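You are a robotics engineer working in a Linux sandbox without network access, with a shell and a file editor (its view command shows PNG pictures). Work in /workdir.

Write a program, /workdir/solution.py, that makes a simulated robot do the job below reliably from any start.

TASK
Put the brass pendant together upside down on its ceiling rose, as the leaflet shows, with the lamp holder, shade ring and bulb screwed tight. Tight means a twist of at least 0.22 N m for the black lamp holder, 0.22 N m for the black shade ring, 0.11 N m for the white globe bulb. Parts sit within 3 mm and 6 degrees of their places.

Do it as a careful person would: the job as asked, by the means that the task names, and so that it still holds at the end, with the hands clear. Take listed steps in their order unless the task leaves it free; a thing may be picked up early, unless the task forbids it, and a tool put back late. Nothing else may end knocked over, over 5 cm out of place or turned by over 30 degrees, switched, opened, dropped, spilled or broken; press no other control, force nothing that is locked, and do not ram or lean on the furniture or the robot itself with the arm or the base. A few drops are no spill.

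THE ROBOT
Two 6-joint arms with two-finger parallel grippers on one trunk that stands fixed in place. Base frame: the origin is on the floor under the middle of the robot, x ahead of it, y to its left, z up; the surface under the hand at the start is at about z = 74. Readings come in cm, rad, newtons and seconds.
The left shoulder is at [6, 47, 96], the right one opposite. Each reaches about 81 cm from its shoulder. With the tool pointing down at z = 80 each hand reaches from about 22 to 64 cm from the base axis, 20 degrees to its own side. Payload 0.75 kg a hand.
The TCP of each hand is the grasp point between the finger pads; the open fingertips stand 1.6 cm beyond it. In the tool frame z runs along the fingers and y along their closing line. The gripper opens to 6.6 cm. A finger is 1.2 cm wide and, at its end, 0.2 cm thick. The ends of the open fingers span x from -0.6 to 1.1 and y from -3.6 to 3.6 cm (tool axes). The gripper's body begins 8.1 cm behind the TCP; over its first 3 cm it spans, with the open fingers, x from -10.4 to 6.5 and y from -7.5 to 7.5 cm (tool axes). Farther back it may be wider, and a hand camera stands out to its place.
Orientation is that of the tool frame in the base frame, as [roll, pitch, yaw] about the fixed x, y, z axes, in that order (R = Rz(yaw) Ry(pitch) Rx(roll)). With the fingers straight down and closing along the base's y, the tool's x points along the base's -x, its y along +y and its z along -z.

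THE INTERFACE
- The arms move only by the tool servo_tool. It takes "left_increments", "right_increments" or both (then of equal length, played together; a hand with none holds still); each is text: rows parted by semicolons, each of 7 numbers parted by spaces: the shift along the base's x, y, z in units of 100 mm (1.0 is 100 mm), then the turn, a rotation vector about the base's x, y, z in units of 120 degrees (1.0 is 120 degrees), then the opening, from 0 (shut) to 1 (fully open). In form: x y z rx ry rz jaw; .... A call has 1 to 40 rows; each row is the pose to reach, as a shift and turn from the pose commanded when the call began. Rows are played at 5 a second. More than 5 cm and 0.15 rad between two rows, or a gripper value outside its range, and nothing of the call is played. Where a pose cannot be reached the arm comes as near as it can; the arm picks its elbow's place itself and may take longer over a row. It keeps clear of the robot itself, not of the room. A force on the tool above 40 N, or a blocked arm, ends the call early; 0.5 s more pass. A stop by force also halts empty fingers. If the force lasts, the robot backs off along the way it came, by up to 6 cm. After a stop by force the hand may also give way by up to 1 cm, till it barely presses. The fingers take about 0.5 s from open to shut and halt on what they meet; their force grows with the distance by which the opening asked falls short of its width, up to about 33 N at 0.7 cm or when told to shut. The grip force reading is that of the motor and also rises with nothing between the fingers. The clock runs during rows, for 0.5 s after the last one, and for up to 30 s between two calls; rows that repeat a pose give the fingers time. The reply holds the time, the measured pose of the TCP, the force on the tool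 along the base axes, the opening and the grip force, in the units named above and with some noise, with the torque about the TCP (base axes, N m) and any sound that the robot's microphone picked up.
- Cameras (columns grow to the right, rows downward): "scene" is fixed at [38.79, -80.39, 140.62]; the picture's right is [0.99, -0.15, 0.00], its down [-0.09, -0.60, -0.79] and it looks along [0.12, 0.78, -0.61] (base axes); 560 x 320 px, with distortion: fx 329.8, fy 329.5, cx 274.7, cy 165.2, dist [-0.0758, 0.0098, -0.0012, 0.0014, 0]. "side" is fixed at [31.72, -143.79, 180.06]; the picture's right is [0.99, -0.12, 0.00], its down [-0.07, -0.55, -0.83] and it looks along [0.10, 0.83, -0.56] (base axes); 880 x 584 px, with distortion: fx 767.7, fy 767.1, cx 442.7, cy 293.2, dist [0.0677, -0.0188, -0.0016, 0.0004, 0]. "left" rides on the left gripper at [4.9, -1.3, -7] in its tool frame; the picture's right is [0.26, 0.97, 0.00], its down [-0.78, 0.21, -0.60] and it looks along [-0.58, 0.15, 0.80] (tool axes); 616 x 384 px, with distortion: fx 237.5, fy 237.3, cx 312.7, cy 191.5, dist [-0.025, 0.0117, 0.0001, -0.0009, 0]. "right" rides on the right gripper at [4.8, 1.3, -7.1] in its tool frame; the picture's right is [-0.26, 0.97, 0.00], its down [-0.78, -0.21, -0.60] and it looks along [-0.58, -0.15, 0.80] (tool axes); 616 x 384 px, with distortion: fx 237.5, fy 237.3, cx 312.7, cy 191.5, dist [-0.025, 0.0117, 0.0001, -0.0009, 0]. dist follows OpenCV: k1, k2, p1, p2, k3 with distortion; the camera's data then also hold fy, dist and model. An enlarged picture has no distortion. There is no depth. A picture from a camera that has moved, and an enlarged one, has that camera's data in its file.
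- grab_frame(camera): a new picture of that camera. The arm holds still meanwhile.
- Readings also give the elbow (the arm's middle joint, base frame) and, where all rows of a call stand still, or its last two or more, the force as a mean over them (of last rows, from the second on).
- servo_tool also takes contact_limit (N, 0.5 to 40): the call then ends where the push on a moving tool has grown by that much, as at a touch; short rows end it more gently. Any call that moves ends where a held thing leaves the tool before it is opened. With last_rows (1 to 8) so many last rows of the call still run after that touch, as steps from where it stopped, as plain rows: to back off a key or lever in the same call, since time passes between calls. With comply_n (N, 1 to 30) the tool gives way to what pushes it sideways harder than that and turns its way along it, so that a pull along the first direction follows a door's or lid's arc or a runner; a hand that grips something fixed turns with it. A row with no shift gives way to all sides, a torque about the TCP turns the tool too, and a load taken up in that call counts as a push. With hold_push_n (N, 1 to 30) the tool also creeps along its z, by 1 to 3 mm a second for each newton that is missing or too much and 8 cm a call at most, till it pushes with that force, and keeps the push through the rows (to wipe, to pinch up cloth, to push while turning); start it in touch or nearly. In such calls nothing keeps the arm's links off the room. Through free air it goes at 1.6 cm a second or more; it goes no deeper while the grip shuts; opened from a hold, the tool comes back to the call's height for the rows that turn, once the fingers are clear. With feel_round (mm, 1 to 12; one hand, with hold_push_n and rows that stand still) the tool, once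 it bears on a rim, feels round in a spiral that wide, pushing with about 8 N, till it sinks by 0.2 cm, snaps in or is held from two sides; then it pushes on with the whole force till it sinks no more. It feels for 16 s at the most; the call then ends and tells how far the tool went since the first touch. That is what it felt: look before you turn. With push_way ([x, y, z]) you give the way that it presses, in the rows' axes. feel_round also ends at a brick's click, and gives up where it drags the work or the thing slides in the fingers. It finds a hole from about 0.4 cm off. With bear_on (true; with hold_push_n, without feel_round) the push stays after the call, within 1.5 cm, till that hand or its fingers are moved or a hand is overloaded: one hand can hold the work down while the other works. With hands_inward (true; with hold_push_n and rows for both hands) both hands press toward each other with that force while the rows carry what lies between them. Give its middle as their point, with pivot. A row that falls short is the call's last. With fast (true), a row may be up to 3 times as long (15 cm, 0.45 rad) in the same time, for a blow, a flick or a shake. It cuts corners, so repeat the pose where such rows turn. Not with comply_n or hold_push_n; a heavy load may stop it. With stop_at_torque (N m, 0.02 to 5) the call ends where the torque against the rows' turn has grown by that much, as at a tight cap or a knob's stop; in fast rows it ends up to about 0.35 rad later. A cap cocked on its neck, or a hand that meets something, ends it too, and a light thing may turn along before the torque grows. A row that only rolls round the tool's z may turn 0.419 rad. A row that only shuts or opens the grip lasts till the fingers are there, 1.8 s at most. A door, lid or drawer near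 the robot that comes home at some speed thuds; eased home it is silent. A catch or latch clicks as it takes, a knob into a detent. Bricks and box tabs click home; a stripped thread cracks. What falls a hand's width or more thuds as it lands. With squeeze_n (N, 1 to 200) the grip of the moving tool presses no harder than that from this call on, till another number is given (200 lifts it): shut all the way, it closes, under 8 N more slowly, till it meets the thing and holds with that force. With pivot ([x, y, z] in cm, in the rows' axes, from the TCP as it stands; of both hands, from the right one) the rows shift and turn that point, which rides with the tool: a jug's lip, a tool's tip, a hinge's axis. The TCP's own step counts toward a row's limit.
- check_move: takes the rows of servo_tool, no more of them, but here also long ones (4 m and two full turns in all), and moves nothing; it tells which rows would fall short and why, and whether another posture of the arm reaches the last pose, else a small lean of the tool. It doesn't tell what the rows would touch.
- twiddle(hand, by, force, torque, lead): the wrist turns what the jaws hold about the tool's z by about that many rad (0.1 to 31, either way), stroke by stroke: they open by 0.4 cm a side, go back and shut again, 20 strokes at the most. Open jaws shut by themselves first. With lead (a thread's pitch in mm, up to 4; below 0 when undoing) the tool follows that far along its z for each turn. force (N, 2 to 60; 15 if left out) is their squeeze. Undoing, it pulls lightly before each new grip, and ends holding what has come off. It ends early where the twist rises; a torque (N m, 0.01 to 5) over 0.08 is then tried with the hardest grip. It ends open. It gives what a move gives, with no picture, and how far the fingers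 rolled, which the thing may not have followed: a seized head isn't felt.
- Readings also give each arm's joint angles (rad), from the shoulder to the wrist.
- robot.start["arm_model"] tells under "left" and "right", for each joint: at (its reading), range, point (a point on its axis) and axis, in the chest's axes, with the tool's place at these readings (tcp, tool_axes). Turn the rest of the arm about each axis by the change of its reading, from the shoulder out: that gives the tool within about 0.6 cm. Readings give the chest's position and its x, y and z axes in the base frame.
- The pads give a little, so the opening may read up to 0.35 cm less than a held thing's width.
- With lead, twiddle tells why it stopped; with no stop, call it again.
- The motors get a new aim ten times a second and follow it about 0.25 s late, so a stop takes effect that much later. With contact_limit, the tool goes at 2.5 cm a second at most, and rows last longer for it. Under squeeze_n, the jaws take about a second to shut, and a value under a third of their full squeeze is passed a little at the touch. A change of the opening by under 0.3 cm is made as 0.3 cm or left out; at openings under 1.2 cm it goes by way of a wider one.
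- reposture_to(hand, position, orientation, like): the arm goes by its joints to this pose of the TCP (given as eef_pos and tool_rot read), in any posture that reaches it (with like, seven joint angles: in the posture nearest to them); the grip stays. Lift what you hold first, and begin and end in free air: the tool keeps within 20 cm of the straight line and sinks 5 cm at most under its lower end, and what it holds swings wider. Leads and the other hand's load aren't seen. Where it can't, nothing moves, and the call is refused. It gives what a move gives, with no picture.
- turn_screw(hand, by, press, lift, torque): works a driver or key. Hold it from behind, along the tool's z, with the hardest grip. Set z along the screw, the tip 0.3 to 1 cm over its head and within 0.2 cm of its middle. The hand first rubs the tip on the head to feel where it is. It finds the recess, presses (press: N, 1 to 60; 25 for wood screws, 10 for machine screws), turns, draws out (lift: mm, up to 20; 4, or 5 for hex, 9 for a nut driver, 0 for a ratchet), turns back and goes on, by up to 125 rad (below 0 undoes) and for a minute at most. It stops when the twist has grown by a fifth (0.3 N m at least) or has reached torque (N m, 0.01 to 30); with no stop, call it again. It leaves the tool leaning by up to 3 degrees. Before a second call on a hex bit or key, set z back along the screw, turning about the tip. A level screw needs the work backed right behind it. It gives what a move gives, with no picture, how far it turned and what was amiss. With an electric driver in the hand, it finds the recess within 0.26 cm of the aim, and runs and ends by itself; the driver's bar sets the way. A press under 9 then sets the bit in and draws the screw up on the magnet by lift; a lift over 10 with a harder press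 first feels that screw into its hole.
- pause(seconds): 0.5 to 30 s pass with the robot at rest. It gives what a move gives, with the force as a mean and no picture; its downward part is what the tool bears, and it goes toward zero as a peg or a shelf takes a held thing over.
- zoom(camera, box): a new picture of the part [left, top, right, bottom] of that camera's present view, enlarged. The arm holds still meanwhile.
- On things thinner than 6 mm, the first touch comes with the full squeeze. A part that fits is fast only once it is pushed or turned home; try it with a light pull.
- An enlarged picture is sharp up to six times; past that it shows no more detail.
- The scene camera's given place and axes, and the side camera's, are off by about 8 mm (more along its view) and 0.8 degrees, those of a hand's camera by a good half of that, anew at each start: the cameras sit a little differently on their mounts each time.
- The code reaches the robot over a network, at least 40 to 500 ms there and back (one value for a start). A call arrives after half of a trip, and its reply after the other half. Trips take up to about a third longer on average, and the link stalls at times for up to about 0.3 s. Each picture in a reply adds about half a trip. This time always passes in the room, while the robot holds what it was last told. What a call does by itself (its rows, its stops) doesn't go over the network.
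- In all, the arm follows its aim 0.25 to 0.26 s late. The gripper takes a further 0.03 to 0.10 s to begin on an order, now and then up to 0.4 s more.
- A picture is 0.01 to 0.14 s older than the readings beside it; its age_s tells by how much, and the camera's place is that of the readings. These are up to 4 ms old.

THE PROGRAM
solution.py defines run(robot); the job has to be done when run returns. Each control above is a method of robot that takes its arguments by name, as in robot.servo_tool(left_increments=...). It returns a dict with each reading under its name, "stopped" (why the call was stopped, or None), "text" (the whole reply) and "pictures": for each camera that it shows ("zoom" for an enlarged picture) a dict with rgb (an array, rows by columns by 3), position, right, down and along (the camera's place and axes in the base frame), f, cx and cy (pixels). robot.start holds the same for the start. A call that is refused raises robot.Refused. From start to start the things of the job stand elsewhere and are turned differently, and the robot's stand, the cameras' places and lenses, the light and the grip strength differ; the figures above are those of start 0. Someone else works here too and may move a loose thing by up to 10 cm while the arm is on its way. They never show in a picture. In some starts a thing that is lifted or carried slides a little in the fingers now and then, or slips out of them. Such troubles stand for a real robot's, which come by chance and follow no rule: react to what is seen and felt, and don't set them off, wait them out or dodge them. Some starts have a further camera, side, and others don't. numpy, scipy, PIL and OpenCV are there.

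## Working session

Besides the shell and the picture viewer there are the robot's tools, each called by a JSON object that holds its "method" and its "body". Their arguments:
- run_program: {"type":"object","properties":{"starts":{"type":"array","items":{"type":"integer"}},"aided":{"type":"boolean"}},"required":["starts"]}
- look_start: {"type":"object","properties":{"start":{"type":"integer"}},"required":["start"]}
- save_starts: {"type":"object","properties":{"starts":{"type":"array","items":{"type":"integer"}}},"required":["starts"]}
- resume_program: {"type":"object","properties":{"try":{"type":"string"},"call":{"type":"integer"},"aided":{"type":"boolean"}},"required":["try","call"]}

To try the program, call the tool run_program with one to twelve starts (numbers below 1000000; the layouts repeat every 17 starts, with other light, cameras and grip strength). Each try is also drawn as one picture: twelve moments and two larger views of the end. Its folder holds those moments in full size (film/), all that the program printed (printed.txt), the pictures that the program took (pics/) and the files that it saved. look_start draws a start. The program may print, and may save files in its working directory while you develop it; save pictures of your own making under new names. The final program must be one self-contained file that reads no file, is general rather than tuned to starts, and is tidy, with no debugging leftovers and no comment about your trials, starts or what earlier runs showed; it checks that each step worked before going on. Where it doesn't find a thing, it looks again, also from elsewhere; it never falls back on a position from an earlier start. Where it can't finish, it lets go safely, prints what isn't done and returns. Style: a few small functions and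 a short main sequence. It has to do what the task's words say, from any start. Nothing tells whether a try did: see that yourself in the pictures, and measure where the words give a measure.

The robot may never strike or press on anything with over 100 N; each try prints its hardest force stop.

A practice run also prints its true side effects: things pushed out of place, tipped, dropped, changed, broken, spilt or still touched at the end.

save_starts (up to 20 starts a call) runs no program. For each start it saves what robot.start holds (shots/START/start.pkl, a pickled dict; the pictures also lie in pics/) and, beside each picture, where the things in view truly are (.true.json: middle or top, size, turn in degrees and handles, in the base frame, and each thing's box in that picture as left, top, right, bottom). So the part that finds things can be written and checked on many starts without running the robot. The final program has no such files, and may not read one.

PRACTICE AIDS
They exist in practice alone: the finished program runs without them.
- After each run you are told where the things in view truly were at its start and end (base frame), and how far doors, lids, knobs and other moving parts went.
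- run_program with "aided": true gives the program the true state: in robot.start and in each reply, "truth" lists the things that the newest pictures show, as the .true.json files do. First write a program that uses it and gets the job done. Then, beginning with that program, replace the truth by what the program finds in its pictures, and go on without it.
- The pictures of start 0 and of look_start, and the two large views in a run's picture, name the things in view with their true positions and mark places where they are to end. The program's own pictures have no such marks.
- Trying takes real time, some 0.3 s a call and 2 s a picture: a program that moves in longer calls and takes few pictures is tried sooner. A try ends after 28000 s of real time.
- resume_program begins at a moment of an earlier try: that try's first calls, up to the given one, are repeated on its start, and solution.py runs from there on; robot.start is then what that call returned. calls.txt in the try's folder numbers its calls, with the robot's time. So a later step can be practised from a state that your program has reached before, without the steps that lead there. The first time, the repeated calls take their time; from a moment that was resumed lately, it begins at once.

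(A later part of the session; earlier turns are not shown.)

{"method": "run_program", "body": {"starts": [86,87,88,89,90,91,92,93,94,95,96,97], "aided": true}}

```text
start 86: the program ran to its end; ended at 1165 s after 635 calls; force stops 0; side effects: none; picture: runs/036_start86/film.png
truly, at the start (base frame, cm): pendant ceiling rose middle [40.5, -13.4, 80.0], turned -124.0 degrees; small brass collar middle [40.0, 24.6, 74.8], turned 105.0 degrees; walnut sleeve middle [40.9, 7.5, 76.0], turned 5.0 degrees; wide brass boss middle [27.0, 12.5, 74.8], turned -171.0 degrees; brass dome shade middle [53.4, -41.9, 76.1], turned -107.0 degrees; red heat washer middle [36.7, -34.2, 74.4], turned 60.0 degrees; black lamp holder middle [38.6, 15.3, 76.3], turned -44.0 degrees; black shade ring middle [34.6, -45.1, 74.6], turned 94.0 degrees; white globe bulb middle [58.3, 30.0, 76.0], turned 61.0 degrees; pendant leaflet middle [69.0, -4.6, 87.3], turned -89.0 degrees; bulb block middle [54.2, 22.7, 75.0], turned -73.0 degrees
truly, at the end (base frame, cm): pendant ceiling rose middle [40.5, -13.7, 80.0], turned -127.0 degrees; small brass collar middle [40.5, -13.7, 78.6], turned 174.0 degrees; walnut sleeve middle [40.5, -13.8, 81.4], turned 2.0 degrees; wide brass boss middle [40.5, -13.8, 84.2], turned 152.0 degrees; brass dome shade middle [40.4, -13.8, 88.3], turned -76.0 degrees; red heat washer middle [40.4, -13.8, 86.9], turned 63.0 degrees; black lamp holder middle [40.5, -13.7, 87.3], turned -68.0 degrees; black shade ring middle [40.5, -13.7, 87.9], turned 110.0 degrees; white globe bulb middle [40.5, -13.7, 91.4], turned 105.0 degrees; bulb block middle [54.2, 22.7, 75.0], turned -73.0 degrees
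The pendant is built and screwed tight.

start 87: the program ran to its end; ended at 1007 s after 698 calls; force stops 0; side effects: none; picture: runs/036_start87/film.png
truly, at the start (base frame, cm): pendant ceiling rose middle [50.2, -21.5, 80.0], turned -178.0 degrees; small brass collar middle [41.4, -1.9, 74.8], turned -153.0 degrees; walnut sleeve middle [61.2, 15.7, 76.0], turned 124.0 degrees; wide brass boss middle [61.8, 0.6, 74.8], turned -96.0 degrees; brass dome shade middle [51.1, -49.3, 76.1], turned 81.0 degrees; red heat washer middle [34.5, -31.7, 74.4], turned -105.0 degrees; black lamp holder middle [34.1, -16.6, 76.3], turned -78.0 degrees; black shade ring middle [36.4, -46.8, 74.6], turned -70.0 degrees; white globe bulb middle [38.9, 20.6, 76.0], turned 85.0 degrees; bulb block middle [52.0, 16.0, 75.0], turned -90.0 degrees
truly, at the end (base frame, cm): pendant ceiling rose middle [50.0, -21.7, 80.0], turned -180.0 degrees; small brass collar middle [50.0, -21.6, 78.6], turned -168.0 degrees; walnut sleeve middle [49.9, -21.7, 81.4], turned 60.0 degrees; wide brass boss middle [50.1, -21.7, 84.2], turned 135.0 degrees; brass dome shade middle [50.0, -21.8, 88.3], turned 147.0 degrees; red heat washer middle [50.1, -21.8, 86.9], turned -71.0 degrees; black lamp holder middle [50.0, -21.7, 87.3], turned -109.0 degrees; black shade ring middle [50.0, -21.7, 87.9], turned -95.0 degrees; white globe bulb middle [50.0, -21.7, 91.4], turned 127.0 degrees
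The pendant is built and screwed tight.

start 88: the program ran to its end; ended at 1215 s after 750 calls; force stops 0; side effects: none; picture: runs/036_start88/film.png
truly, at the start (base frame, cm): pendant ceiling rose middle [48.2, -14.6, 80.0], turned -88.0 degrees; small brass collar middle [59.5, 7.6, 74.8], turned -21.0 degrees; walnut sleeve middle [33.6, 1.3, 76.0], turned -39.0 degrees; wide brass boss middle [31.8, 10.2, 74.8], turned -140.0 degrees; brass dome shade middle [64.6, -39.6, 76.1], turned -176.0 degrees; red heat washer middle [46.2, -37.1, 74.4], turned -111.0 degrees; black lamp holder middle [45.5, 5.5, 76.3], turned -125.0 degrees; black shade ring middle [33.5, -40.7, 74.6], turned 166.0 degrees; white globe bulb middle [45.7, 24.5, 76.0], turned 47.0 degrees; bulb block middle [52.0, 16.0, 75.0], turned -90.0 degrees; pendant leaflet middle [77.2, -4.1, 87.3], turned -92.0 degrees
truly, at the end (base frame, cm): pendant ceiling rose middle [46.5, -15.9, 80.0], turned -90.0 degrees; small brass collar middle [46.5, -15.9, 78.6], turned -52.0 degrees; walnut sleeve middle [46.4, -15.9, 81.4], turned -53.0 degrees; wide brass boss middle [46.4, -16.0, 84.2], turned 173.0 degrees; brass dome shade middle [46.5, -16.0, 88.3], turned -169.0 degrees; red heat washer middle [46.5, -16.0, 86.9], turned -90.0 degrees; black lamp holder middle [46.5, -15.9, 87.3], turned -173.0 degrees; black shade ring middle [46.5, -15.9, 87.9], turned 73.0 degrees; white globe bulb middle [46.5, -15.9, 91.4], turned 116.0 degrees
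Setback: the collar has been moved
The pendant is built and screwed tight.

start 89: the program ran to its end; ended at 984 s after 703 calls; force stops 0; side effects: none; picture: runs/036_start89/film.png
truly, at the start (base frame, cm): pendant ceiling rose middle [50.0, -17.2, 80.0], turned 89.0 degrees; small brass collar middle [63.1, 13.4, 74.8], turned -59.0 degrees; walnut sleeve middle [38.4, 1.4, 76.0], turned 156.0 degrees; wide brass boss middle [38.4, 18.8, 74.8], turned -169.0 degrees; brass dome shade middle [54.7, -49.4, 76.1], turned 116.0 degrees; red heat washer middle [29.6, -21.8, 74.4], turned -177.0 degrees; black lamp holder middle [50.3, 2.7, 76.3], turned 43.0 degrees; black shade ring middle [35.0, -53.4, 74.6], turned -179.0 degrees; white globe bulb middle [49.8, 23.6, 76.0], turned -63.0 degrees; bulb block middle [52.0, 16.0, 75.0], turned -90.0 degrees
truly, at the end (base frame, cm): pendant ceiling rose middle [50.1, -17.1, 80.0], turned 88.0 degrees; small brass collar middle [50.0, -17.1, 78.6], turned -151.0 degrees; walnut sleeve middle [50.1, -17.1, 81.4], turned 131.0 degrees; wide brass boss middle [50.0, -17.1, 84.2], turned -172.0 degrees; brass dome shade middle [50.0, -17.0, 88.3], turned -180.0 degrees; red heat washer middle [50.0, -17.1, 86.9], turned 171.0 degrees; black lamp holder middle [50.1, -17.1, 87.3], turned 7.0 degrees; black shade ring middle [50.1, -17.1, 87.9], turned 121.0 degrees; white globe bulb middle [50.1, -17.1, 91.4], turned -160.0 degrees
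The pendant is built and screwed tight.

start 90: the program ran to its end; ended at 1111 s after 708 calls; force stops 0; side effects: none; picture: runs/036_start90/film.png
truly, at the start (base frame, cm): pendant ceiling rose middle [47.6, -0.5, 80.0], turned -80.0 degrees; small brass collar middle [55.0, 16.1, 74.8], turned -51.0 degrees; walnut sleeve middle [59.9, 22.8, 76.0], turned 176.0 degrees; wide brass boss middle [38.0, 28.8, 74.8], turned 160.0 degrees; brass dome shade middle [49.3, -31.6, 76.1], turned -160.0 degrees; red heat washer middle [29.7, -15.4, 74.4], turned -104.0 degrees; black lamp holder middle [40.7, 16.3, 76.3], turned -154.0 degrees; black shade ring middle [32.9, -30.6, 74.6], turned -3.0 degrees; white globe bulb middle [27.7, 9.4, 76.0], turned -23.0 degrees; bulb block middle [47.0, 31.0, 75.0], turned -90.0 degrees
truly, at the end (base frame, cm): pendant ceiling rose middle [40.1, -8.9, 80.0], turned -83.0 degrees; small brass collar middle [40.1, -8.9, 78.6], turned -90.0 degrees; walnut sleeve middle [40.1, -8.9, 81.4], turned 149.0 degrees; wide brass boss middle [40.2, -8.9, 84.2], turned -86.0 degrees; brass dome shade middle [40.0, -9.0, 88.3], turned -161.0 degrees; red heat washer middle [40.1, -9.0, 86.9], turned -111.0 degrees; black lamp holder middle [40.1, -8.9, 87.3], turned -84.0 degrees; black shade ring middle [40.1, -8.9, 87.9], turned -66.0 degrees; white globe bulb middle [40.1, -8.9, 91.4], turned 18.0 degrees; bulb block middle [47.0, 31.0, 75.0], turned -90.0 degrees
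Setback: the boss slipped out of the fingers
The pendant is built and screwed tight.

start 91: the program ran to its end; ended at 1315 s after 731 calls; force stops 0; side effects: none; picture: runs/036_start91/film.png
truly, at the start (base frame, cm): pendant ceiling rose middle [52.4, -11.5, 80.0], turned 0.0 degrees; small brass collar middle [51.6, 13.5, 74.8], turned -158.0 degrees; walnut sleeve middle [31.7, 6.2, 76.0], turned -137.0 degrees; wide brass boss middle [42.5, 11.6, 74.8], turned -99.0 degrees; brass dome shade middle [51.6, -40.1, 76.1], turned -137.0 degrees; red heat washer middle [32.3, -16.9, 74.4], turned 147.0 degrees; black lamp holder middle [54.3, 45.0, 76.3], turned -124.0 degrees; black shade ring middle [32.7, -30.1, 74.6], turned -93.0 degrees; white globe bulb middle [70.3, 31.2, 76.0], turned 68.0 degrees; bulb block middle [52.0, 31.0, 75.0], turned -90.0 degrees
truly, at the end (base frame, cm): pendant ceiling rose middle [46.6, -17.0, 80.0], turned 3.0 degrees; small brass collar middle [46.5, -17.1, 78.6], turned 143.0 degrees; walnut sleeve middle [46.6, -17.1, 81.4], turned -164.0 degrees; wide brass boss middle [46.6, -17.0, 84.2], turned -126.0 degrees; brass dome shade middle [46.5, -17.0, 88.3], turned -162.0 degrees; red heat washer middle [46.6, -17.1, 86.9], turned 140.0 degrees; black lamp holder middle [46.6, -17.0, 87.3], turned 131.0 degrees; black shade ring middle [46.6, -17.0, 87.9], turned -81.0 degrees; white globe bulb middle [46.6, -17.0, 91.4], turned -29.0 degrees; bulb block middle [52.0, 31.0, 75.0], turned -90.0 degrees
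The pendant is built and screwed tight.

start 92: the program ran to its end; ended at 1195 s after 814 calls; force stops 0; side effects: none; picture: runs/036_start92/film.png
truly, at the start (base frame, cm): pendant ceiling rose middle [51.5, -7.4, 80.0], turned -95.0 degrees; small brass collar middle [43.8, 23.6, 74.8], turned 153.0 degrees; walnut sleeve middle [48.7, 7.5, 76.0], turned 58.0 degrees; wide brass boss middle [60.1, 8.9, 74.8], turned 90.0 degrees; brass dome shade middle [54.0, -34.0, 76.1], turned -62.0 degrees; red heat washer middle [32.1, -15.2, 74.4], turned -114.0 degrees; black lamp holder middle [38.3, 15.2, 76.3], turned -134.0 degrees; black shade ring middle [34.3, -32.5, 74.6], turned -136.0 degrees; white globe bulb middle [65.2, 18.2, 76.0], turned -130.0 degrees; bulb block middle [52.0, 26.0, 75.0], turned -90.0 degrees
truly, at the end (base frame, cm): pendant ceiling rose middle [43.6, -12.4, 80.0], turned -101.0 degrees; small brass collar middle [43.5, -12.5, 78.6], turned 49.0 degrees; walnut sleeve middle [43.5, -12.5, 81.4], turned 176.0 degrees; wide brass boss middle [43.5, -12.4, 84.2], turned 49.0 degrees; brass dome shade middle [43.5, -12.4, 88.3], turned -67.0 degrees; red heat washer middle [43.6, -12.4, 86.9], turned -123.0 degrees; black lamp holder middle [43.6, -12.4, 87.3], turned -147.0 degrees; black shade ring middle [43.6, -12.4, 87.9], turned 105.0 degrees; white globe bulb middle [43.6, -12.4, 91.4], turned -148.0 degrees; bulb block middle [52.0, 26.0, 75.0], turned -90.0 degrees
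Setback: the sleeve slipped out of the fingers
The pendant is built and screwed tight.

start 93: the program ran to its end; ended at 1186 s after 783 calls; force stops 0; side effects: none; picture: runs/036_start93/film.png
truly, at the start (base frame, cm): pendant ceiling rose middle [36.7, 0.0, 80.0], turned 6.0 degrees; small brass collar middle [33.0, 36.9, 74.8], turned 74.0 degrees; walnut sleeve middle [54.6, -1.0, 76.0], turned 50.0 degrees; wide brass boss middle [24.0, 19.8, 74.8], turned -117.0 degrees; brass dome shade middle [41.7, -35.9, 76.1], turned 92.0 degrees; red heat washer middle [26.1, -17.1, 74.4], turned 106.0 degrees; black lamp holder middle [36.6, 21.3, 76.3], turned 153.0 degrees; black shade ring middle [27.6, -34.9, 74.6], turned -113.0 degrees; white globe bulb middle [57.7, 17.8, 76.0], turned 177.0 degrees; bulb block middle [50.3, 28.9, 75.0], turned -117.0 degrees
truly, at the end (base frame, cm): pendant ceiling rose middle [43.0, -12.4, 80.0], turned 1.0 degrees; small brass collar middle [42.9, -12.4, 78.6], turned 150.0 degrees; walnut sleeve middle [42.9, -12.3, 81.4], turned 64.0 degrees; wide brass boss middle [43.0, -12.4, 84.2], turned -22.0 degrees; brass dome shade middle [42.9, -12.4, 88.3], turned 161.0 degrees; red heat washer middle [42.8, -12.4, 86.9], turned 52.0 degrees; black lamp holder middle [43.0, -12.4, 87.3], turned 77.0 degrees; black shade ring middle [43.0, -12.4, 87.9], turned 141.0 degrees; white globe bulb middle [43.0, -12.4, 91.4], turned -114.0 degrees; bulb block middle [50.3, 28.9, 75.0], turned -117.0 degrees
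Setback: the boss has been moved
Setback: the boss slipped out of the fingers
The pendant is built and screwed tight.

start 94: the program ran to its end; ended at 940 s after 639 calls; force stops 0; side effects: none; picture: runs/036_start94/film.png
truly, at the start (base frame, cm): pendant ceiling rose middle [48.8, -7.2, 80.0], turned -170.0 degrees; small brass collar middle [30.7, 4.7, 74.8], turned 144.0 degrees; walnut sleeve middle [52.2, 9.0, 76.0], turned 69.0 degrees; wide brass boss middle [52.9, 19.4, 74.8], turned 136.0 degrees; brass dome shade middle [50.1, -31.0, 76.1], turned 162.0 degrees; red heat washer middle [32.9, -6.3, 74.4], turned 73.0 degrees; black lamp holder middle [58.8, 32.7, 76.3], turned 62.0 degrees; black shade ring middle [34.0, -25.1, 74.6], turned -177.0 degrees; white globe bulb middle [33.6, 19.3, 76.0], turned -24.0 degrees; bulb block middle [47.0, 31.0, 75.0], turned -90.0 degrees
truly, at the end (base frame, cm): pendant ceiling rose middle [39.8, -8.7, 80.0], turned -175.0 degrees; small brass collar middle [39.9, -8.8, 78.6], turned 106.0 degrees; walnut sleeve middle [39.8, -8.7, 81.4], turned 44.0 degrees; wide brass boss middle [39.9, -8.7, 84.2], turned 127.0 degrees; brass dome shade middle [39.8, -8.6, 88.3], turned -141.0 degrees; red heat washer middle [39.8, -8.8, 86.9], turned 69.0 degrees; black lamp holder middle [39.8, -8.7, 87.3], turned 23.0 degrees; black shade ring middle [39.8, -8.7, 87.9], turned -135.0 degrees; white globe bulb middle [39.8, -8.7, 91.4], turned 30.0 degrees; bulb block middle [47.0, 31.0, 75.0], turned -90.0 degrees
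The pendant is built and screwed tight.

start 95: the program ran to its end; ended at 1050 s after 695 calls; force stops 0; side effects: none; picture: runs/036_start95/film.png
truly, at the start (base frame, cm): pendant ceiling rose middle [51.5, -1.8, 80.0], turned -76.0 degrees; small brass collar middle [53.7, 34.6, 74.8], turned -80.0 degrees; walnut sleeve middle [31.3, -8.2, 76.0], turned 168.0 degrees; wide brass boss middle [55.8, 15.9, 74.8], turned -137.0 degrees; brass dome shade middle [52.4, -25.8, 76.1], turned 109.0 degrees; red heat washer middle [34.8, -24.9, 74.4], turned -93.0 degrees; black lamp holder middle [34.1, 9.8, 76.3], turned -123.0 degrees; black shade ring middle [36.2, -32.7, 74.6], turned -97.0 degrees; white globe bulb middle [35.2, 19.8, 76.0], turned 40.0 degrees; bulb block middle [52.0, 26.0, 75.0], turned -90.0 degrees
truly, at the end (base frame, cm): pendant ceiling rose middle [34.7, -7.4, 80.0], turned -83.0 degrees; small brass collar middle [34.7, -7.4, 78.6], turned -142.0 degrees; walnut sleeve middle [34.7, -7.5, 81.4], turned 174.0 degrees; wide brass boss middle [34.7, -7.3, 84.2], turned -160.0 degrees; brass dome shade middle [34.8, -7.4, 88.3], turned 124.0 degrees; red heat washer middle [34.8, -7.4, 86.9], turned -2.0 degrees; black lamp holder middle [34.7, -7.4, 87.3], turned -148.0 degrees; black shade ring middle [34.7, -7.4, 87.9], turned -160.0 degrees; white globe bulb middle [34.7, -7.4, 91.4], turned 132.0 degrees; bulb block middle [52.0, 26.0, 75.0], turned -90.0 degrees
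Setback: the collar is not where it should be
The pendant is built and screwed tight.

start 96: the program ran to its end; ended at 991 s after 610 calls; force stops 0; side effects: none; picture: runs/036_start96/film.png
truly, at the start (base frame, cm): pendant ceiling rose middle [43.5, 0.7, 80.0], turned -87.0 degrees; small brass collar middle [59.2, 10.9, 74.8], turned -119.0 degrees; walnut sleeve middle [65.3, 31.5, 76.0], turned 139.0 degrees; wide brass boss middle [26.9, 27.3, 74.8], turned 102.0 degrees; brass dome shade middle [49.4, -39.1, 76.1], turned 23.0 degrees; red heat washer middle [47.7, -15.3, 74.4], turned -65.0 degrees; black lamp holder middle [50.7, 16.5, 76.3], turned -133.0 degrees; black shade ring middle [33.7, -22.7, 74.6], turned -117.0 degrees; white globe bulb middle [60.5, 23.7, 76.0], turned 51.0 degrees; bulb block middle [47.0, 31.0, 75.0], turned -90.0 degrees
truly, at the end (base frame, cm): pendant ceiling rose middle [30.6, -3.4, 80.0], turned -90.0 degrees; small brass collar middle [30.6, -3.3, 78.6], turned -121.0 degrees; walnut sleeve middle [30.6, -3.4, 81.4], turned 74.0 degrees; wide brass boss middle [30.7, -3.4, 84.2], turned -137.0 degrees; brass dome shade middle [30.7, -3.5, 88.3], turned 34.0 degrees; red heat washer middle [30.7, -3.4, 86.9], turned -46.0 degrees; black lamp holder middle [30.6, -3.4, 87.3], turned 180.0 degrees; black shade ring middle [30.6, -3.4, 87.9], turned -147.0 degrees; white globe bulb middle [30.6, -3.4, 91.4], turned 120.0 degrees; bulb block middle [47.0, 31.0, 75.0], turned -90.0 degrees
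The pendant is built and screwed tight.

start 97: the program ran to its end; ended at 1239 s after 711 calls; force stops 0; side effects: none; picture: runs/036_start97/film.png
truly, at the start (base frame, cm): pendant ceiling rose middle [39.0, -4.7, 80.0], turned 171.0 degrees; small brass collar middle [28.6, 27.0, 74.8], turned 157.0 degrees; walnut sleeve middle [48.7, 34.6, 76.0], turned 56.0 degrees; wide brass boss middle [50.8, 24.5, 74.8], turned -70.0 degrees; brass dome shade middle [32.4, -41.9, 76.1], turned -102.0 degrees; red heat washer middle [24.4, -23.7, 74.4], turned -82.0 degrees; black lamp holder middle [38.1, 12.1, 76.3], turned 4.0 degrees; black shade ring middle [48.6, -25.2, 74.6], turned 145.0 degrees; white globe bulb middle [22.0, 12.9, 76.0], turned 158.0 degrees; bulb block middle [42.0, 26.0, 75.0], turned -90.0 degrees; pendant leaflet middle [67.4, 2.9, 87.3], turned -87.0 degrees
truly, at the end (base frame, cm): pendant ceiling rose middle [31.4, -3.6, 80.0], turned 168.0 degrees; small brass collar middle [31.4, -3.5, 78.6], turned -19.0 degrees; walnut sleeve middle [31.5, -3.6, 81.4], turned -149.0 degrees; wide brass boss middle [31.4, -3.6, 84.2], turned -127.0 degrees; brass dome shade middle [31.4, -3.7, 88.3], turned -16.0 degrees; red heat washer middle [31.5, -3.7, 86.9], turned -53.0 degrees; black lamp holder middle [31.4, -3.6, 87.3], turned 169.0 degrees; black shade ring middle [31.4, -3.6, 87.9], turned 123.0 degrees; white globe bulb middle [31.4, -3.6, 91.4], turned 31.0 degrees; bulb block middle [42.0, 26.0, 75.0], turned -90.0 degrees
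Setback: the rose is not where it was
Setback: the boss slipped out of the fingers
The pendant is built and screwed tight.
```

```bash
cd /workdir; python3 tools/brief.py 036 | cut -c1-260; grep -h "  tight" runs/036_*/log.txt | sed 's/\] \[.*\] \([a-z]*\) \[.*| holder.*/] \1/' | cut -c1-150
```

```text
== 036_start86
51 collar:L40 d[0.01 0.06 -0.92]
102 sleeve:R22 d[0.05 0.08 -0.71] S(0.73 0.28 z-0.00)
145 boss:R22 d[0.06 -0.04 -0.74]
188 holder:R40 d[0.01 -0.04 -0.73] r0 5 r2 10 r4 15 r0 20 r2 25 r2[0.07 0.02 0.33] 25 r4 T[.23 .42 .48] F[5.1 2.5 15.8] yaw -126.0
305 shade:R0 d[-0.01 -0.02 -0.77]
343 washer:R0 d[-0.04 0.04 -0.73]
383 ring:R0 d[-0.04 -0.12 -0.85] r0 5 r1 10 r3 15 r0 19 r0 T[.22 .28 .3 .34 .34 .38 .38] F[2.7 2.3 15.1] yaw -127.0
486 bulb:L-7
519 bulb:R-31 d[-0.2 0.04 -0.42] d[-0.16 0.03 -0.45] r2 5 r0 10 r2 15 r2 20 r2 T[.14 .19 .15 .13 .38] F[-2.6 -3.0 3.1] yaw -127.0
== 036_start87
51 collar:R12 d[-0.08 -0.07 -0.85]
94 sleeve:L22
125 sleeve:R0 d[-0.05 -0.03 -0.64]
165 boss:L50
197 boss:R0 d[0.09 0.21 0.19] d[0.09 -0.05 -0.42] <<STOP:stopped in row 3 (right hand): it sank and bears again, or is hel>> d[0.27 0.11 -2.78]
234 holder:R0 d[0.02 -0.02 -0.7] r0 5 r3 10 r1 15 r4 20 r0 25 r2 25 r0 T[.24 .26 .33 .39 .43] F[-1.3 -1.6 13.5] yaw -179.0
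356 shade:R0 d[-0.04 -0.02 -0.74]
400 washer:R0 d[0.01 -0.06 -0.64]
445 ring:R0 d[0.01 -0.05 -0.71] r0 5 r2 10 r0 15 r6 19 r0 T[.16 .2 .25 .26 .26 .34 .34 .38 .42] F[4.8 0.0 13.2] yaw -180.0
548 bulb:L0
579 bulb:R-31 d[-0.03 0.05 -0.66] r0 5 r3 10 r2 15 r2 19 r4 T[.16 .16 .16 .38] F[-0.3 -1.7 3.5] yaw -180.0
== 036_start88
51 rose:R0 slid [-1.98 -1.62 0.] [11.7, 8.0, -0.4] 0.99 slid [-0.29 -0.37 0.] [11.7, 8.0, -0.4] 0.99 slid [-0.29 -0.37 0.] [11.7, 8.0, -0.4] 0.99 slid [-0.29 -0.37 0.] [11.7, 8.0, -0.4] 0.99
68 collar:L31
!! 72 the collar has been moved
122 collar:L31
153 collar:R0 d[-0.08 0.03 -0.71]
195 sleeve:R0 d[-0.01 -0.03 -0.8]
241 boss:R12 d[-0.05 -0. -0.83]
285 holder:R22 d[-0.02 -0.01 -0.67] r1 5 r4 10 r0 15 r2 20 r0 25 r3 25 r0 T[.2 .21 .26 .35 .36 .42] F[4.4 2.1 14.8] yaw -89.0
405 shade:R0 d[-0.02 0.01 -0.64]
448 washer:R0 d[-0.05 0.04 -0.82]
487 ring:R0 d[-0.02 0.01 -0.68] r0 5 r2 10 r2 15 r2 20 r3 20 r0 T[.05 .11 .18 .24 .25 .29 .36 .37 .32 .39 .37 .36] F[3.0 1.4 11.2] yaw -89.0
605 bulb:L0
637 bulb:R-25 d[0.07 -0.11 -0.78] r0 5 r2 10 r1 15 r4 19 r2 T[.15 .17 .14 .17 .37] F[-1.7 -1.9 3.5] yaw -90.0
== 036_start89
51 collar:L22
85 collar:R0 d[0.01 -0.01 -0.65]
127 sleeve:R12 d[0.04 0.01 -0.68] S(0.75 0.26 z-0.07)
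171 boss:L0
202 boss:R0 d[0.01 0.07 -0.69]
250 holder:R31 d[0.1 0.04 -0.64] r0 5 r2 10 r2 15 r2 20 r3 25 r2 25 r2[-0.1 -0.03 0.26] T[.26 .35 .48] F[5.9 2.4 14.7] yaw 88.0
366 shade:R0 d[0.1 -0.04 -0.5]
410 washer:R0 d[-0.05 -0.03 -0.85]
449 ring:R0 d[-0.01 -0.05 -0.85] r2 5 r5 10 r0 15 r7 19 r2 T[.19 .27 .29 .28 .37 .36 .42] F[3.9 1.4 16.2] yaw 88.0
559 bulb:L0
591 bulb:R-25 d[-0.03 -0.22 -0.58] S(0.65 1.00 z0.10) r2 5 r3 10 r3 15 r0 20 S(0.76 1.00 z-0.23) r5 T[.12 .17 .17 .17 .46] F[-1.0 -1.3 4.5] yaw 88.0
== 036_start90
51 washer:R0
80 rose:L31 slid [-7.72 -8.58 0.] [-0.4, 16.5, 5.4] 0.99 slid [-4.91 -3.55 0.] [0.4, 14.5, 2.6] 0.99 slid [-2.95 -1.87 0.] [1.4, 13.0, 3.8] 0.99 slid [-0.95 -0.38 0.] [1.4, 13.0, 3.8] 0.99 ERR rose [0.61 0.26 0.08]
101 collar:L31 d[-0.03 -0.02 -0.15] d[0.07 -0.14 0.05] feel d[-0.13 0.1 -6.77]
136 sleeve:L31 d[-0.09 0.1 -0.39] d[-0.03 -0.12 0.05] <<STOP:stopped in row 3 (left hand): it sank and bears again, or is held>> d[-0.05 -0.04 -6.82]
170 boss:L31 <<STOP:stopped in row 7 (left hand): the held thing left the tool; the c>>
!! 188 the boss slipped out of the fingers
239 boss:L31 d[-0.07 0.01 -0.75]
286 holder:L31 d[0.21 -0.14 -0.63] r0 5 r1 10 r1 15 r0 20 r2 25 r0 25 r2 T[.21 .29 .33 .33 .29 .4 .3 .33 .29 .31 .41 .38] F[1.3 1.9 12.4] yaw -83.0
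410 shade:R0 d[-0.06 0.03 -0.78]
449 washer:R0 d[-0.08 0.02 -0.77]
489 ring:R0 d[-0.06 0.06 -0.78] r2 5 r2 10 r1 15 r3 19 r4 T[.2 .23 .3 .32 .35 .38 .42] F[-1.6 -3.3 12.1] yaw -83.0
595 bulb:L-22 d[-0.01 0.12 -0.67] r0 5 r4[0.11 0.15 0.44] 10 r4 15 r3 20 S(0.80 1.00 z-0.22) r0 T[.13 .14 .16 .14 .32] F[3.6 4.0 9.5] yaw -83.0
== 036_start91
51 rose:R12 slid [-5.12 -5.87 0.] [9.4, 10.7, 0.4] 0.99 slid [0.42 -0.87 0.] [9.4, 10.7, 0.4] 0.99 slid [0.42 -0.87 0.] [9.4, 10.7, 0.4] 0.99 slid [0.42 -0.87 0.] [9.4, 10.7, 0.4] 0.99
68 collar:L12
98 collar:R0 d[0.05 -0.08 -0.81]
145 sleeve:R12 d[0.06 0.01 -0.9] S(0.76 0.21 z-0.01)
190 boss:R31 d[0.02 -0.09 -0.8]
230 holder:L0
266 holder:R0 d[-0.04 -0.01 -0.74] r0 5 r2 10 r4 15 r0 20 r1 25 r3 25 r0 T[.14 .16 .21 .22 .29 .34 .38 .47] F[-0.8 -2.9 13.5] yaw 3.0
395 shade:R0 d[-0.13 -0.12 -0.89]
435 washer:R-22 d[-0.02 0.04 -0.74]
476 ring:R0 d[-0.09 -0.01 -0.99] r2 5 r1[0.07 -0. 0.27] 10 r2 15 r1 20 r4 T[.19 .24 .29 .31 .35 .37 .45] F[5.0 2.9 14.4] yaw 3.0
586 bulb:L22
619 bulb:R-25 d[-0.03 -0.1 -0.62] r1 5 r3 10 r3 15 r4 19 r2 T[.16 .18 .18 .18 .2] F[2.7 0.9 10.0] yaw 3.0
== 036_start92
51 washer:R0
82 rose:R22 slid [-8.87 -3.96 0.] [11.9, 4.9, 0.0] 0.99 slid [-1.24 0.96 0.] [11.9, 4.9, 0.0] 0.99 slid [-1.24 0.96 0.] [11.9, 4.9, 0.0] 0.99 slid [-1.24 0.96 0.] [11.9, 4.9, 0.0] 0.99
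104 collar:L0
135 collar:R0 d[-0.11 0.04 -0.8]
181 sleeve:R31 ERR sleeve [-0.21 0.1 1.79] <<STOP:stopped in row 15 (right hand): the held thing left the tool; the>>
!! 196 the sleeve slipped out of the fingers
248 sleeve:R45
280 sleeve:R0 d[0.01 0.03 -0.84]
320 boss:L40 d[-0.05 0.06 -0.83]
366 holder:R40 d[0.01 -0.06 -0.67] r1 5 r1 10 r1 15 r1 20 r1 25 r0 25 r1 T[.21 .25 .28 .33 .35 .38 .43] F[2.0 1.1 13.9] yaw -101.0
483 shade:R0 d[-0.03 -0.11 -0.77]
522 washer:R0 d[0.11 0.04 -0.15] d[-0.13 -0.04 -1.17]
560 ring:R0 d[-0.02 0. -0.91] r3 5 r0 10 r2 15 r0 20 r2 20 r0 T[.11 .03 .16 .29 .34 .38 .4] F[-1.1 -2.5 10.7] yaw -101.0
672 bulb:L22
704 bulb:R-38 d[-0.07 0.06 -0.57] r1 5 r3 10 r2 15 r3 19 r4 T[.16 .11 .16 .18 .32] F[2.2 1.3 5.9] yaw -101.0
== 036_start93
51 rose:R12 slid [4.69 -10.2 0.] [2.8, 12.2, 1.9] 0.97 slid [1.69 -1.99 0.] [-0.8, 11.4, 0.1] 0.99 slid [0.96 -0.92 0.] [-1.7, 3.2, 0.0] 0.99 slid [-0.62 0.84 0.] [-1.7, 3.2, 0.0] 0.99 ERR rose [-1.15 1.04 0.]
70 collar:L40 d[-0.05 0.12 -0.65]
120 sleeve:R31 d[-0.02 -0.09 -0.74]
161 boss:L-12
!! 165 the boss has been moved
214 boss:L40 ERR boss [-0.58 -0.29 2.72] <<STOP:stopped in row 1 (left hand): the held thing left the tool; the c>>
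!! 230 the boss slipped out of the fingers
280 boss:L40 d[-0.02 0.03 -0.02] d[-0.2 0.45 -1.52]
322 holder:L0
355 holder:R0 d[-0.01 0.02 -0.72] r0 5 r2 10 r2 15 r2 20 r4 25 r4 25 r2 T[.33 .36 .46] F[2.7 1.0 13.0] yaw 2.0
481 shade:R0 d[-0.02 -0.18 -0.54] S(0.88 0.98 z0.21)
523 washer:R12 d[-0.09 0.1 -0.73]
562 ring:R-12 d[-0.06 -0.05 -0.78] r2 5 r0 10 r2 15 r2 19 r2 T[.19 .27 .38 .39 .45] F[-0.4 -2.1 11.4] yaw 2.0
670 bulb:L-33 d[-0.07 0.13 -0.71] r1 5 r1 10 r1 15 r3 19 r3 T[.1 .14 .1 .2 .16 .17 .39] F[-1.6 -1.8 5.2] yaw 1.0
== 036_start94
51 washer:R0
80 rose:R12 slid [-8.97 -1.8 0.] [12.8, 3.3, 2.8] 1.0 slid [-2.04 1.44 0.] [12.3, 0.8, 2.9] 0.97 slid [-0.72 0.79 0.] [12.3, 0.8, 2.9] 0.97 slid [-0.72 0.79 0.] [12.3, 0.8, 2.9] 0.97 ERR rose [0.59 -0.61 0.02]
101 collar:R12 d[-0.04 -0.1 -0.89]
146 sleeve:L31 d[-0. 0.01 0.14] d[0.2 -0.01 0.05] feel d[0.07 -0.1 -4.75]
181 boss:L31 d[-0.06 -0.06 -0.76]
220 holder:L31 d[0. 0.01 -0.75] r1 5 r2 10 r0 15 r2 20 r0 25 r3 25 r4 T[.25 .5 .54] F[1.4 0.7 15.2] yaw -174.0
341 shade:R0 d[-0.07 -0.06 -0.8]
385 washer:R0 d[-0.06 0.05 -0.8]
426 ring:R0 d[0. -0.03 -0.66] r0 5 r2 10 r0 15 r2 19 r0 T[.06 .12 .22 .26 .28 .34 .32 .4 .43] F[3.5 2.3 16.9] yaw -174.0
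526 bulb:L-20 d[0. 0.1 -0.65] r0 5 r3 10 r3 15 r3 20 S(0.82 0.99 z-0.21) r1 T[.16 .15 .18 .17 .2] F[2.2 1.6 5.6] yaw -175.0
== 036_start95
51 sleeve:R0
81 rose:L31 slid [-15.04 -4.84 0.] [13.9, -0.6, 0.8] 1.01 slid [-4.97 -2.88 0.] [9.5, 2.4, 0.6] 1.01 slid [-2.64 -1.52 0.] [3.9, 1.5, -3.3] 0.98 slid [0.45 0.26 0.] [3.9, 1.5, -3.3] 0.98 ERR rose [1.23 0.53 0.04]
101 collar:L22
!! 105 the collar is not where it should be
154 collar:L22 d[0.11 0.03 0.01] d[0. -0.15 0.09] feel d[-0.04 -0.06 -7.05]
189 sleeve:R0 d[-0.07 -0.06 -0.63]
230 boss:L22 d[-0.03 0.09 -0.8]
275 holder:R22 d[0.01 0.07 -0.64] r4 5 r0 10 r3 15 r2 20 r2 25 r2 25 r3 T[.15 .21 .24 .3 .35 .39 .48] F[2.6 3.5 15.7] yaw -83.0
403 shade:R0 d[-0.1 0.04 -0.79]
441 washer:R0 d[-0.07 -0.06 -0.69]
480 ring:R0 d[-0.07 0.04 -0.7] r2 5 r1 10 r0 15 r2 20 r0 T[-.0 .07 .13 .25 .27 .34 .34 .36 .43] F[1.0 0.3 11.5] yaw -83.0
584 bulb:L-16 d[-0.26 0.03 -0.68] r0 5 r2 10 r2 15 r3 20 r2 T[.12 .16 .18 .18 .2] F[-0.9 -0.9 4.9] yaw -83.0
== 036_start96
51 rose:L22 slid [-11.92 -3.68 0.] [8.6, -0.3, 0.0] 0.99 slid [-3.68 -2.06 0.] [5.4, 4.9, 0.4] 0.99 slid [-1.13 -0.71 0.] [3.1, 2.0, -0.4] 0.98 slid [0.87 0.36 0.] [3.1, 2.0, -0.4] 0.98
71 collar:L22 d[0.05 0.11 -0.8]
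115 sleeve:L12 d[-0.03 -0.02 -0.77]
162 boss:L-12 d[-0.11 0.07 -0.65]
201 holder:L12 d[0.05 -0.12 -0.67] r0 5 r2 10 r0 15 r0 20 r2 25 r0 25 r0 T[.16 .22 .29 .36 .41 .46] F[-0.1 -0.9 14.3] yaw -88.0
314 shade:R0 d[-0.02 -0.03 -0.78]
354 washer:R0 d[-0.08 -0.01 -0.84]
394 ring:R0 d[-0.09 -0.11 -0.99] r1 5 r0 10 r1 15 S(0.66 0.93 z-0.05) r0 19 r2 T[.22 .24 .31 .28 .35 .37 .45] F[1.8 1.1 13.1] yaw -88.0
495 bulb:L-40 d[-0.02 0.05 -0.71] r0 5 r4 10 r2 15 r3 19 S(0.83 1.00 z-0.21) r3 T[.12 .16 .14 .16 .15 .27] F[1.6 2.3 10.4] yaw -90.0
== 036_start97
51 rose:R0
!! 55 the rose is not where it was
104 collar:L-12 d[0.07 -0.05 -0.68]
143 sleeve:L-12 d[-0.02 0.04 -0.78]
185 boss:L12 <<STOP:stopped in row 3 (left hand): the held thing left the tool; the c>>
!! 199 the boss slipped out of the fingers
249 boss:L12 d[-0.03 0.02 -0.68]
295 holder:L-12 d[-0.01 0.04 -0.71] r0 5 r3 10 r1 15 r1 20 r2 25 r3 25 r3 T[.26 .39 .45] F[2.0 0.4 13.9] yaw 170.0
416 shade:R0 d[0.07 -0.11 -0.92]
460 washer:R0 d[0.02 -0.05 -0.73]
499 ring:R0 d[-0.04 0.02 -0.83] r1 5 r0 10 r1 15 r1 19 r3 T[.29 .27 .29 .31 .4 .42] F[1.7 -0.2 13.6] yaw 169.0
598 bulb:L-40 d[0.02 0.07 -0.67] r0 5 r1 10 r2 15 r2 19 r4 T[.1 .15 .11 .18 .16 .18 .18 .28] F[0.4 -0.1 5.4] yaw 168.0
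[301 567s]   tight [0.23, 0.42, 0.48] holder
[482 870s]   tight [0.22, 0.28, 0.3, 0.34, 0.34, 0.38, 0.38] ring
[628 1152s]   tight [0.14, 0.19, 0.15, 0.13, 0.38] bulb
[352 536s]   tight [0.24, 0.26, 0.33, 0.39, 0.43] holder
[543 782s]   tight [0.16, 0.2, 0.25, 0.26, 0.26, 0.34, 0.34, 0.38, 0.42] ring
[691 998s]   tight [0.16, 0.16, 0.16, 0.38] bulb
[400 681s]   tight [0.2, 0.21, 0.26, 0.35, 0.36, 0.42] holder
[600 970s]   tight [0.05, 0.11, 0.18, 0.24, 0.25, 0.29, 0.36, 0.37, 0.32, 0.39, 0.37, 0.36] ring
[743 1204s]   tight [0.15, 0.17, 0.14, 0.17, 0.37] bulb
[361 527s]   tight [0.26, 0.35, 0.48] holder
[554 770s]   tight [0.19, 0.27, 0.29, 0.28, 0.37, 0.36, 0.42] ring
[696 974s]   tight [0.12, 0.17, 0.17, 0.17, 0.46] bulb
[405 682s]   tight [0.21, 0.29, 0.33, 0.33, 0.29, 0.4, 0.3, 0.33, 0.29, 0.31, 0.41, 0.38] holder
[590 932s]   tight [0.2, 0.23, 0.3, 0.32, 0.35, 0.38, 0.42] ring
[701 1100s]   tight [0.13, 0.14, 0.16, 0.14, 0.32] bulb
[390 720s]   tight [0.14, 0.16, 0.21, 0.22, 0.29, 0.34, 0.38, 0.47] holder
[581 1037s]   tight [0.19, 0.24, 0.29, 0.31, 0.35, 0.37, 0.45] ring
[724 1302s]   tight [0.16, 0.18, 0.18, 0.18, 0.2] bulb
[479 729s]   tight [0.21, 0.25, 0.28, 0.33, 0.35, 0.38, 0.43] holder
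[667 980s]   tight [0.11, 0.03, 0.16, 0.29, 0.34, 0.38, 0.4] ring
[807 1185s]   tight [0.16, 0.11, 0.16, 0.18, 0.32] bulb
[477 777s]   tight [0.33, 0.36, 0.46] holder
[665 1017s]   tight [0.19, 0.27, 0.38, 0.39, 0.45] ring
[776 1176s]   tight [0.1, 0.14, 0.1, 0.2, 0.16, 0.17, 0.39] bulb
[336 532s]   tight [0.25, 0.5, 0.54] holder
[521 767s]   tight [0.06, 0.12, 0.22, 0.26, 0.28, 0.34, 0.32, 0.4, 0.43] ring
[632 930s]   tight [0.16, 0.15, 0.18, 0.17, 0.2] bulb
[399 639s]   tight [0.15, 0.21, 0.24, 0.3, 0.35, 0.39, 0.48] holder
[580 877s]   tight [-0.0, 0.07, 0.13, 0.25, 0.27, 0.34, 0.34, 0.36, 0.43] ring
[688 1040s]   tight [0.12, 0.16, 0.18, 0.18, 0.2] bulb
[310 527s]   tight [0.16, 0.22, 0.29, 0.36, 0.41, 0.46] holder
[491 797s]   tight [0.22, 0.24, 0.31, 0.28, 0.35, 0.37, 0.45] ring
[603 979s]   tight [0.12, 0.16, 0.14, 0.16, 0.15, 0.27] bulb
[411 768s]   tight [0.26, 0.39, 0.45] holder
[593 1043s]   tight [0.29, 0.27, 0.29, 0.31, 0.4, 0.42] ring
[704 1227s]   tight [0.1, 0.15, 0.11, 0.18, 0.16, 0.18, 0.18, 0.28] bulb
```

View /workdir/runs/036_start97/film.png

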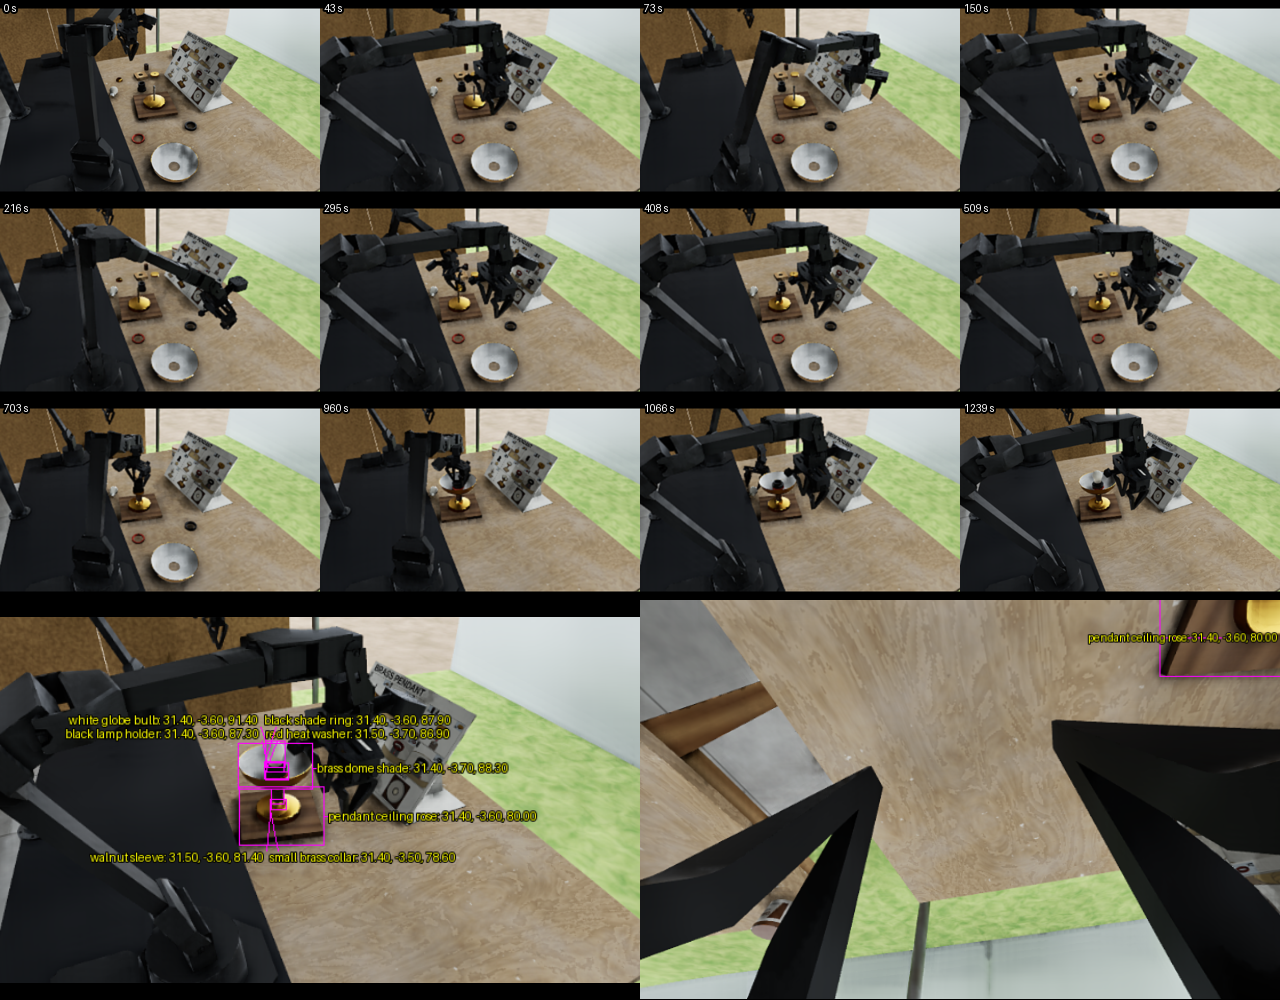

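```bash
cd /workdir && grep -n "^\[6[6-9][0-9] " runs/036_start87/log.txt | cut -c1-250 | tail -32; echo; grep "^\[19[0-6] " runs/036_start92/log.txt | cut -c1-250;echo;  grep "^\[2\(2[6-9]\|30\) " runs/036_start93/log.txt | cut -c1-250; ls runs/036_start92/fit_019* runs/036_start93/fit_022*
```

```text
371:[662 957s]   seated bulb 0.77 1.0 [-0.01 -0.01 -0.11] 0.604
372:[662 957s]     vs truth bulb [-0.01 -0.08  0.07] tilt 0.6/0
373:[665 960s]   > reposture_to right {'hand': 'right', 'position': [50.323754102428516, -21.66014711025687, 95.34140067806646], 'like': [0.504, 0.553, 0.0, 1.166, 0.038, 1.41, -2.503], 'orientation': [-3.0843459780751985, -0.01075976891486552, -0.14
374:[665 960s]   regrip [0.05 0.07 0.08] [0.32 0.18] 2
375:[666 962s]   > servo_tool right {'squeeze_n': 4.522222222222222}   [50.09, -21.79, 94.02] F [-0.5, -0.5, 0.5] M [-0.01, 0.04, 0.03] open 4.33 5.4
376:[667 967s]   > servo_tool right {'stop_at_torque': 0.1}   [49.99, -21.76, 93.93] F [2.5, 1.7, 1.6] M [-0.07, 0.01, 0.05] open 4.37 5.4
377:[667 967s]   stroke 14.965 0.049 [ 49.99 -21.68  93.94] bulb [50.0, -21.7, 91.6] yaw -5.0 tilt 0 | rose [50.0, -21.7, 80.0] yaw -180.0 tilt 0
378:[668 968s]   > reposture_to right {'hand': 'right', 'position': [50.24503465145362, -21.61904480204043, 95.27962727637716], 'like': [0.504, 0.553, 0.0, 1.168, 0.04, 1.41, 2.487], 'orientation': [-3.133716124046465, -0.05572615816804083, 1.1528114
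379:[671 972s]   seated bulb 0.786 1.0 [-0.01  0.   -0.12] 0.554
380:[671 972s]     vs truth bulb [-0.02 -0.08  0.07] tilt 0.6/0
381:[674 976s]   > reposture_to right {'hand': 'right', 'position': [50.34038635224957, -21.706671503209478, 95.10107207761352], 'like': [0.503, 0.553, 0.0, 1.175, 0.038, 1.4, -2.51], 'orientation': [-3.0845573746242234, -0.012917609028391563, -0.134
382:[674 976s]   regrip [0.07 0.01 0.14] [0.42 0.16] 2
383:[675 978s]   > servo_tool right {'squeeze_n': 4.522222222222222}   [50.09, -21.82, 93.78] F [3.7, 2.3, -0.5] M [-0.17, 0.17, 0.0] open 4.33 5.6
384:[676 982s]   > servo_tool right {'stop_at_torque': 0.1} STOP:stopped in row 18 (right hand): the torque grew by the amount asked; the commanded pose is now the measured one  [49.95, -21.71, 93.69] F [-1.9, -0.2, 0.4] M [0.06, -0.05, -0.1] open 4.
385:[676 982s]   stroke 18.879 -0.098 [ 49.96 -21.63  93.7 ] bulb [50.0, -21.7, 91.4] yaw 134.0 tilt 0 | rose [50.0, -21.7, 80.0] yaw -180.0 tilt 0
386:[677 983s]   > reposture_to right {'hand': 'right', 'position': [50.21145560365503, -21.56444591714496, 95.039937153115], 'like': [0.508, 0.553, 0.0, 1.176, 0.037, 1.401, 1.412], 'orientation': [3.093341617315261, -0.028315075478772433, 2.2309398
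387:[680 986s]   seated bulb 0.806 1.0 [-0.1   0.06 -0.15] 0.394
388:[680 986s]     vs truth bulb [-0.07 -0.01  0.12] tilt 0.4/0
389:[685 991s]   > reposture_to right {'hand': 'right', 'position': [50.215385236780854, -21.723806209772537, 94.92782336184754], 'like': [0.504, 0.553, 0.0, 1.18, 0.04, 1.4, -0.007], 'orientation': [3.1019714215284613, 0.041999986837253145, -2.63900
390:[685 991s]   regrip [ 0.09 -0.04  0.11] [0.31 0.2 ] 4
391:[686 993s]   > servo_tool right {'squeeze_n': 20.8}   [49.95, -21.79, 93.56] F [2.4, 2.3, -0.1] M [-0.1, 0.02, -0.02] open 4.29 19.1
392:[691 998s]   tight [0.16, 0.16, 0.16, 0.38] [ 49.94 -21.71  93.56] [-0.3, -1.7, 3.5] bulb [50.0, -21.7, 91.4] yaw 127.0 tilt 0 | holder [50.0, -21.7, 87.3] yaw -109.0 tilt 0 | rose [50.0, -21.7, 80.0] yaw -180.0 tilt 0
393:[692 999s]   > reposture_to right {'hand': 'right', 'position': [50.20567326618161, -21.643000424237943, 94.89850028214101], 'like': [0.504, 0.553, 0.0, 1.18, 0.04, 1.396, 0.101], 'orientation': [3.0986323454613602, 0.03781664315162736, -2.745075
394:[695 1002s]   seated bulb 0.831 1.0 [0.03 0.03 0.08] 0.266
395:[695 1002s]     vs truth bulb [-0.05  0.01  0.12] tilt 0.3/0
396:[696 1003s]    route [np.float64(4.4)]
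397:[698 1008s] SAVED

[191 299s]    lower [ 0.03  0.01 -0.05] [ 0.21 -0.23  0.03] [2.08 1.6  1.   0.95 0.52 0.05] 3.8
[192 300s]   > servo_tool right {'squeeze_n': 200}   [48.38, 7.58, 77.78] F [-7.1, -9.4, 2.8] M [0.11, -0.03, 0.02] open 2.72 25.2
[195 303s]     vs truth sleeve [-0.21  0.1   1.79] tilt 2.1/2
[195 303s]   hold [ 1.79 -0.01  3.32] [-32.71   1.07] 2.65
[195 303s] MOUNT sleeve
[195 303s]   lookout [0.  1.  2.5]
[195 303s]    route [np.float64(3.5)]
[196 308s]   > servo_tool right {} STOP:stopped in row 15 (right hand): the held thing left the tool; the commanded pose is now the measured one ['heard: thud'] [44.27, -10.27, 95.49] F [0.4, 0.3, 0.7] M [-0.01, 0.05, -0.01] open 0.0 19.8
[196 308s] TROUBLE the sleeve slipped out of the fingers
[196 308s] SAVED

[226 389s]    lower [ 0.29 -0.06 -0.01] [-0.19 -0.73 -0.02] [2.4  1.93 1.55 1.12 0.74 0.35 0.01] 4.3
[227 390s]   > servo_tool left {'squeeze_n': 200}   [23.47, 29.2, 75.66] F [-1.1, 1.5, 4.8] M [0.04, 0.11, -0.11] open 5.27 33.4
[229 391s]     vs truth boss [-0.58 -0.29  2.72] tilt 13.9/0
[229 391s]   hold [0.69 0.09 1.52] [-53.92  -3.66] 5.36
[229 391s] MOUNT boss
[229 391s]   lookout [0.  0.  2.5]
[229 391s]    route [np.float64(2.6)]
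[230 394s]   > servo_tool left {} STOP:stopped in row 1 (left hand): the held thing left the tool; the commanded pose is now the measured one  [23.67, 29.09, 78.68] F [0.2, -0.7, 0.1] M [-0.05, 0.09, 0.03] open 0.0 25.6
[230 394s] TROUBLE the boss slipped out of the fingers
[230 394s] SAVED
runs/036_start92/fit_0195_sleeve_19.jpg
runs/036_start93/fit_0229_boss_17.jpg
```

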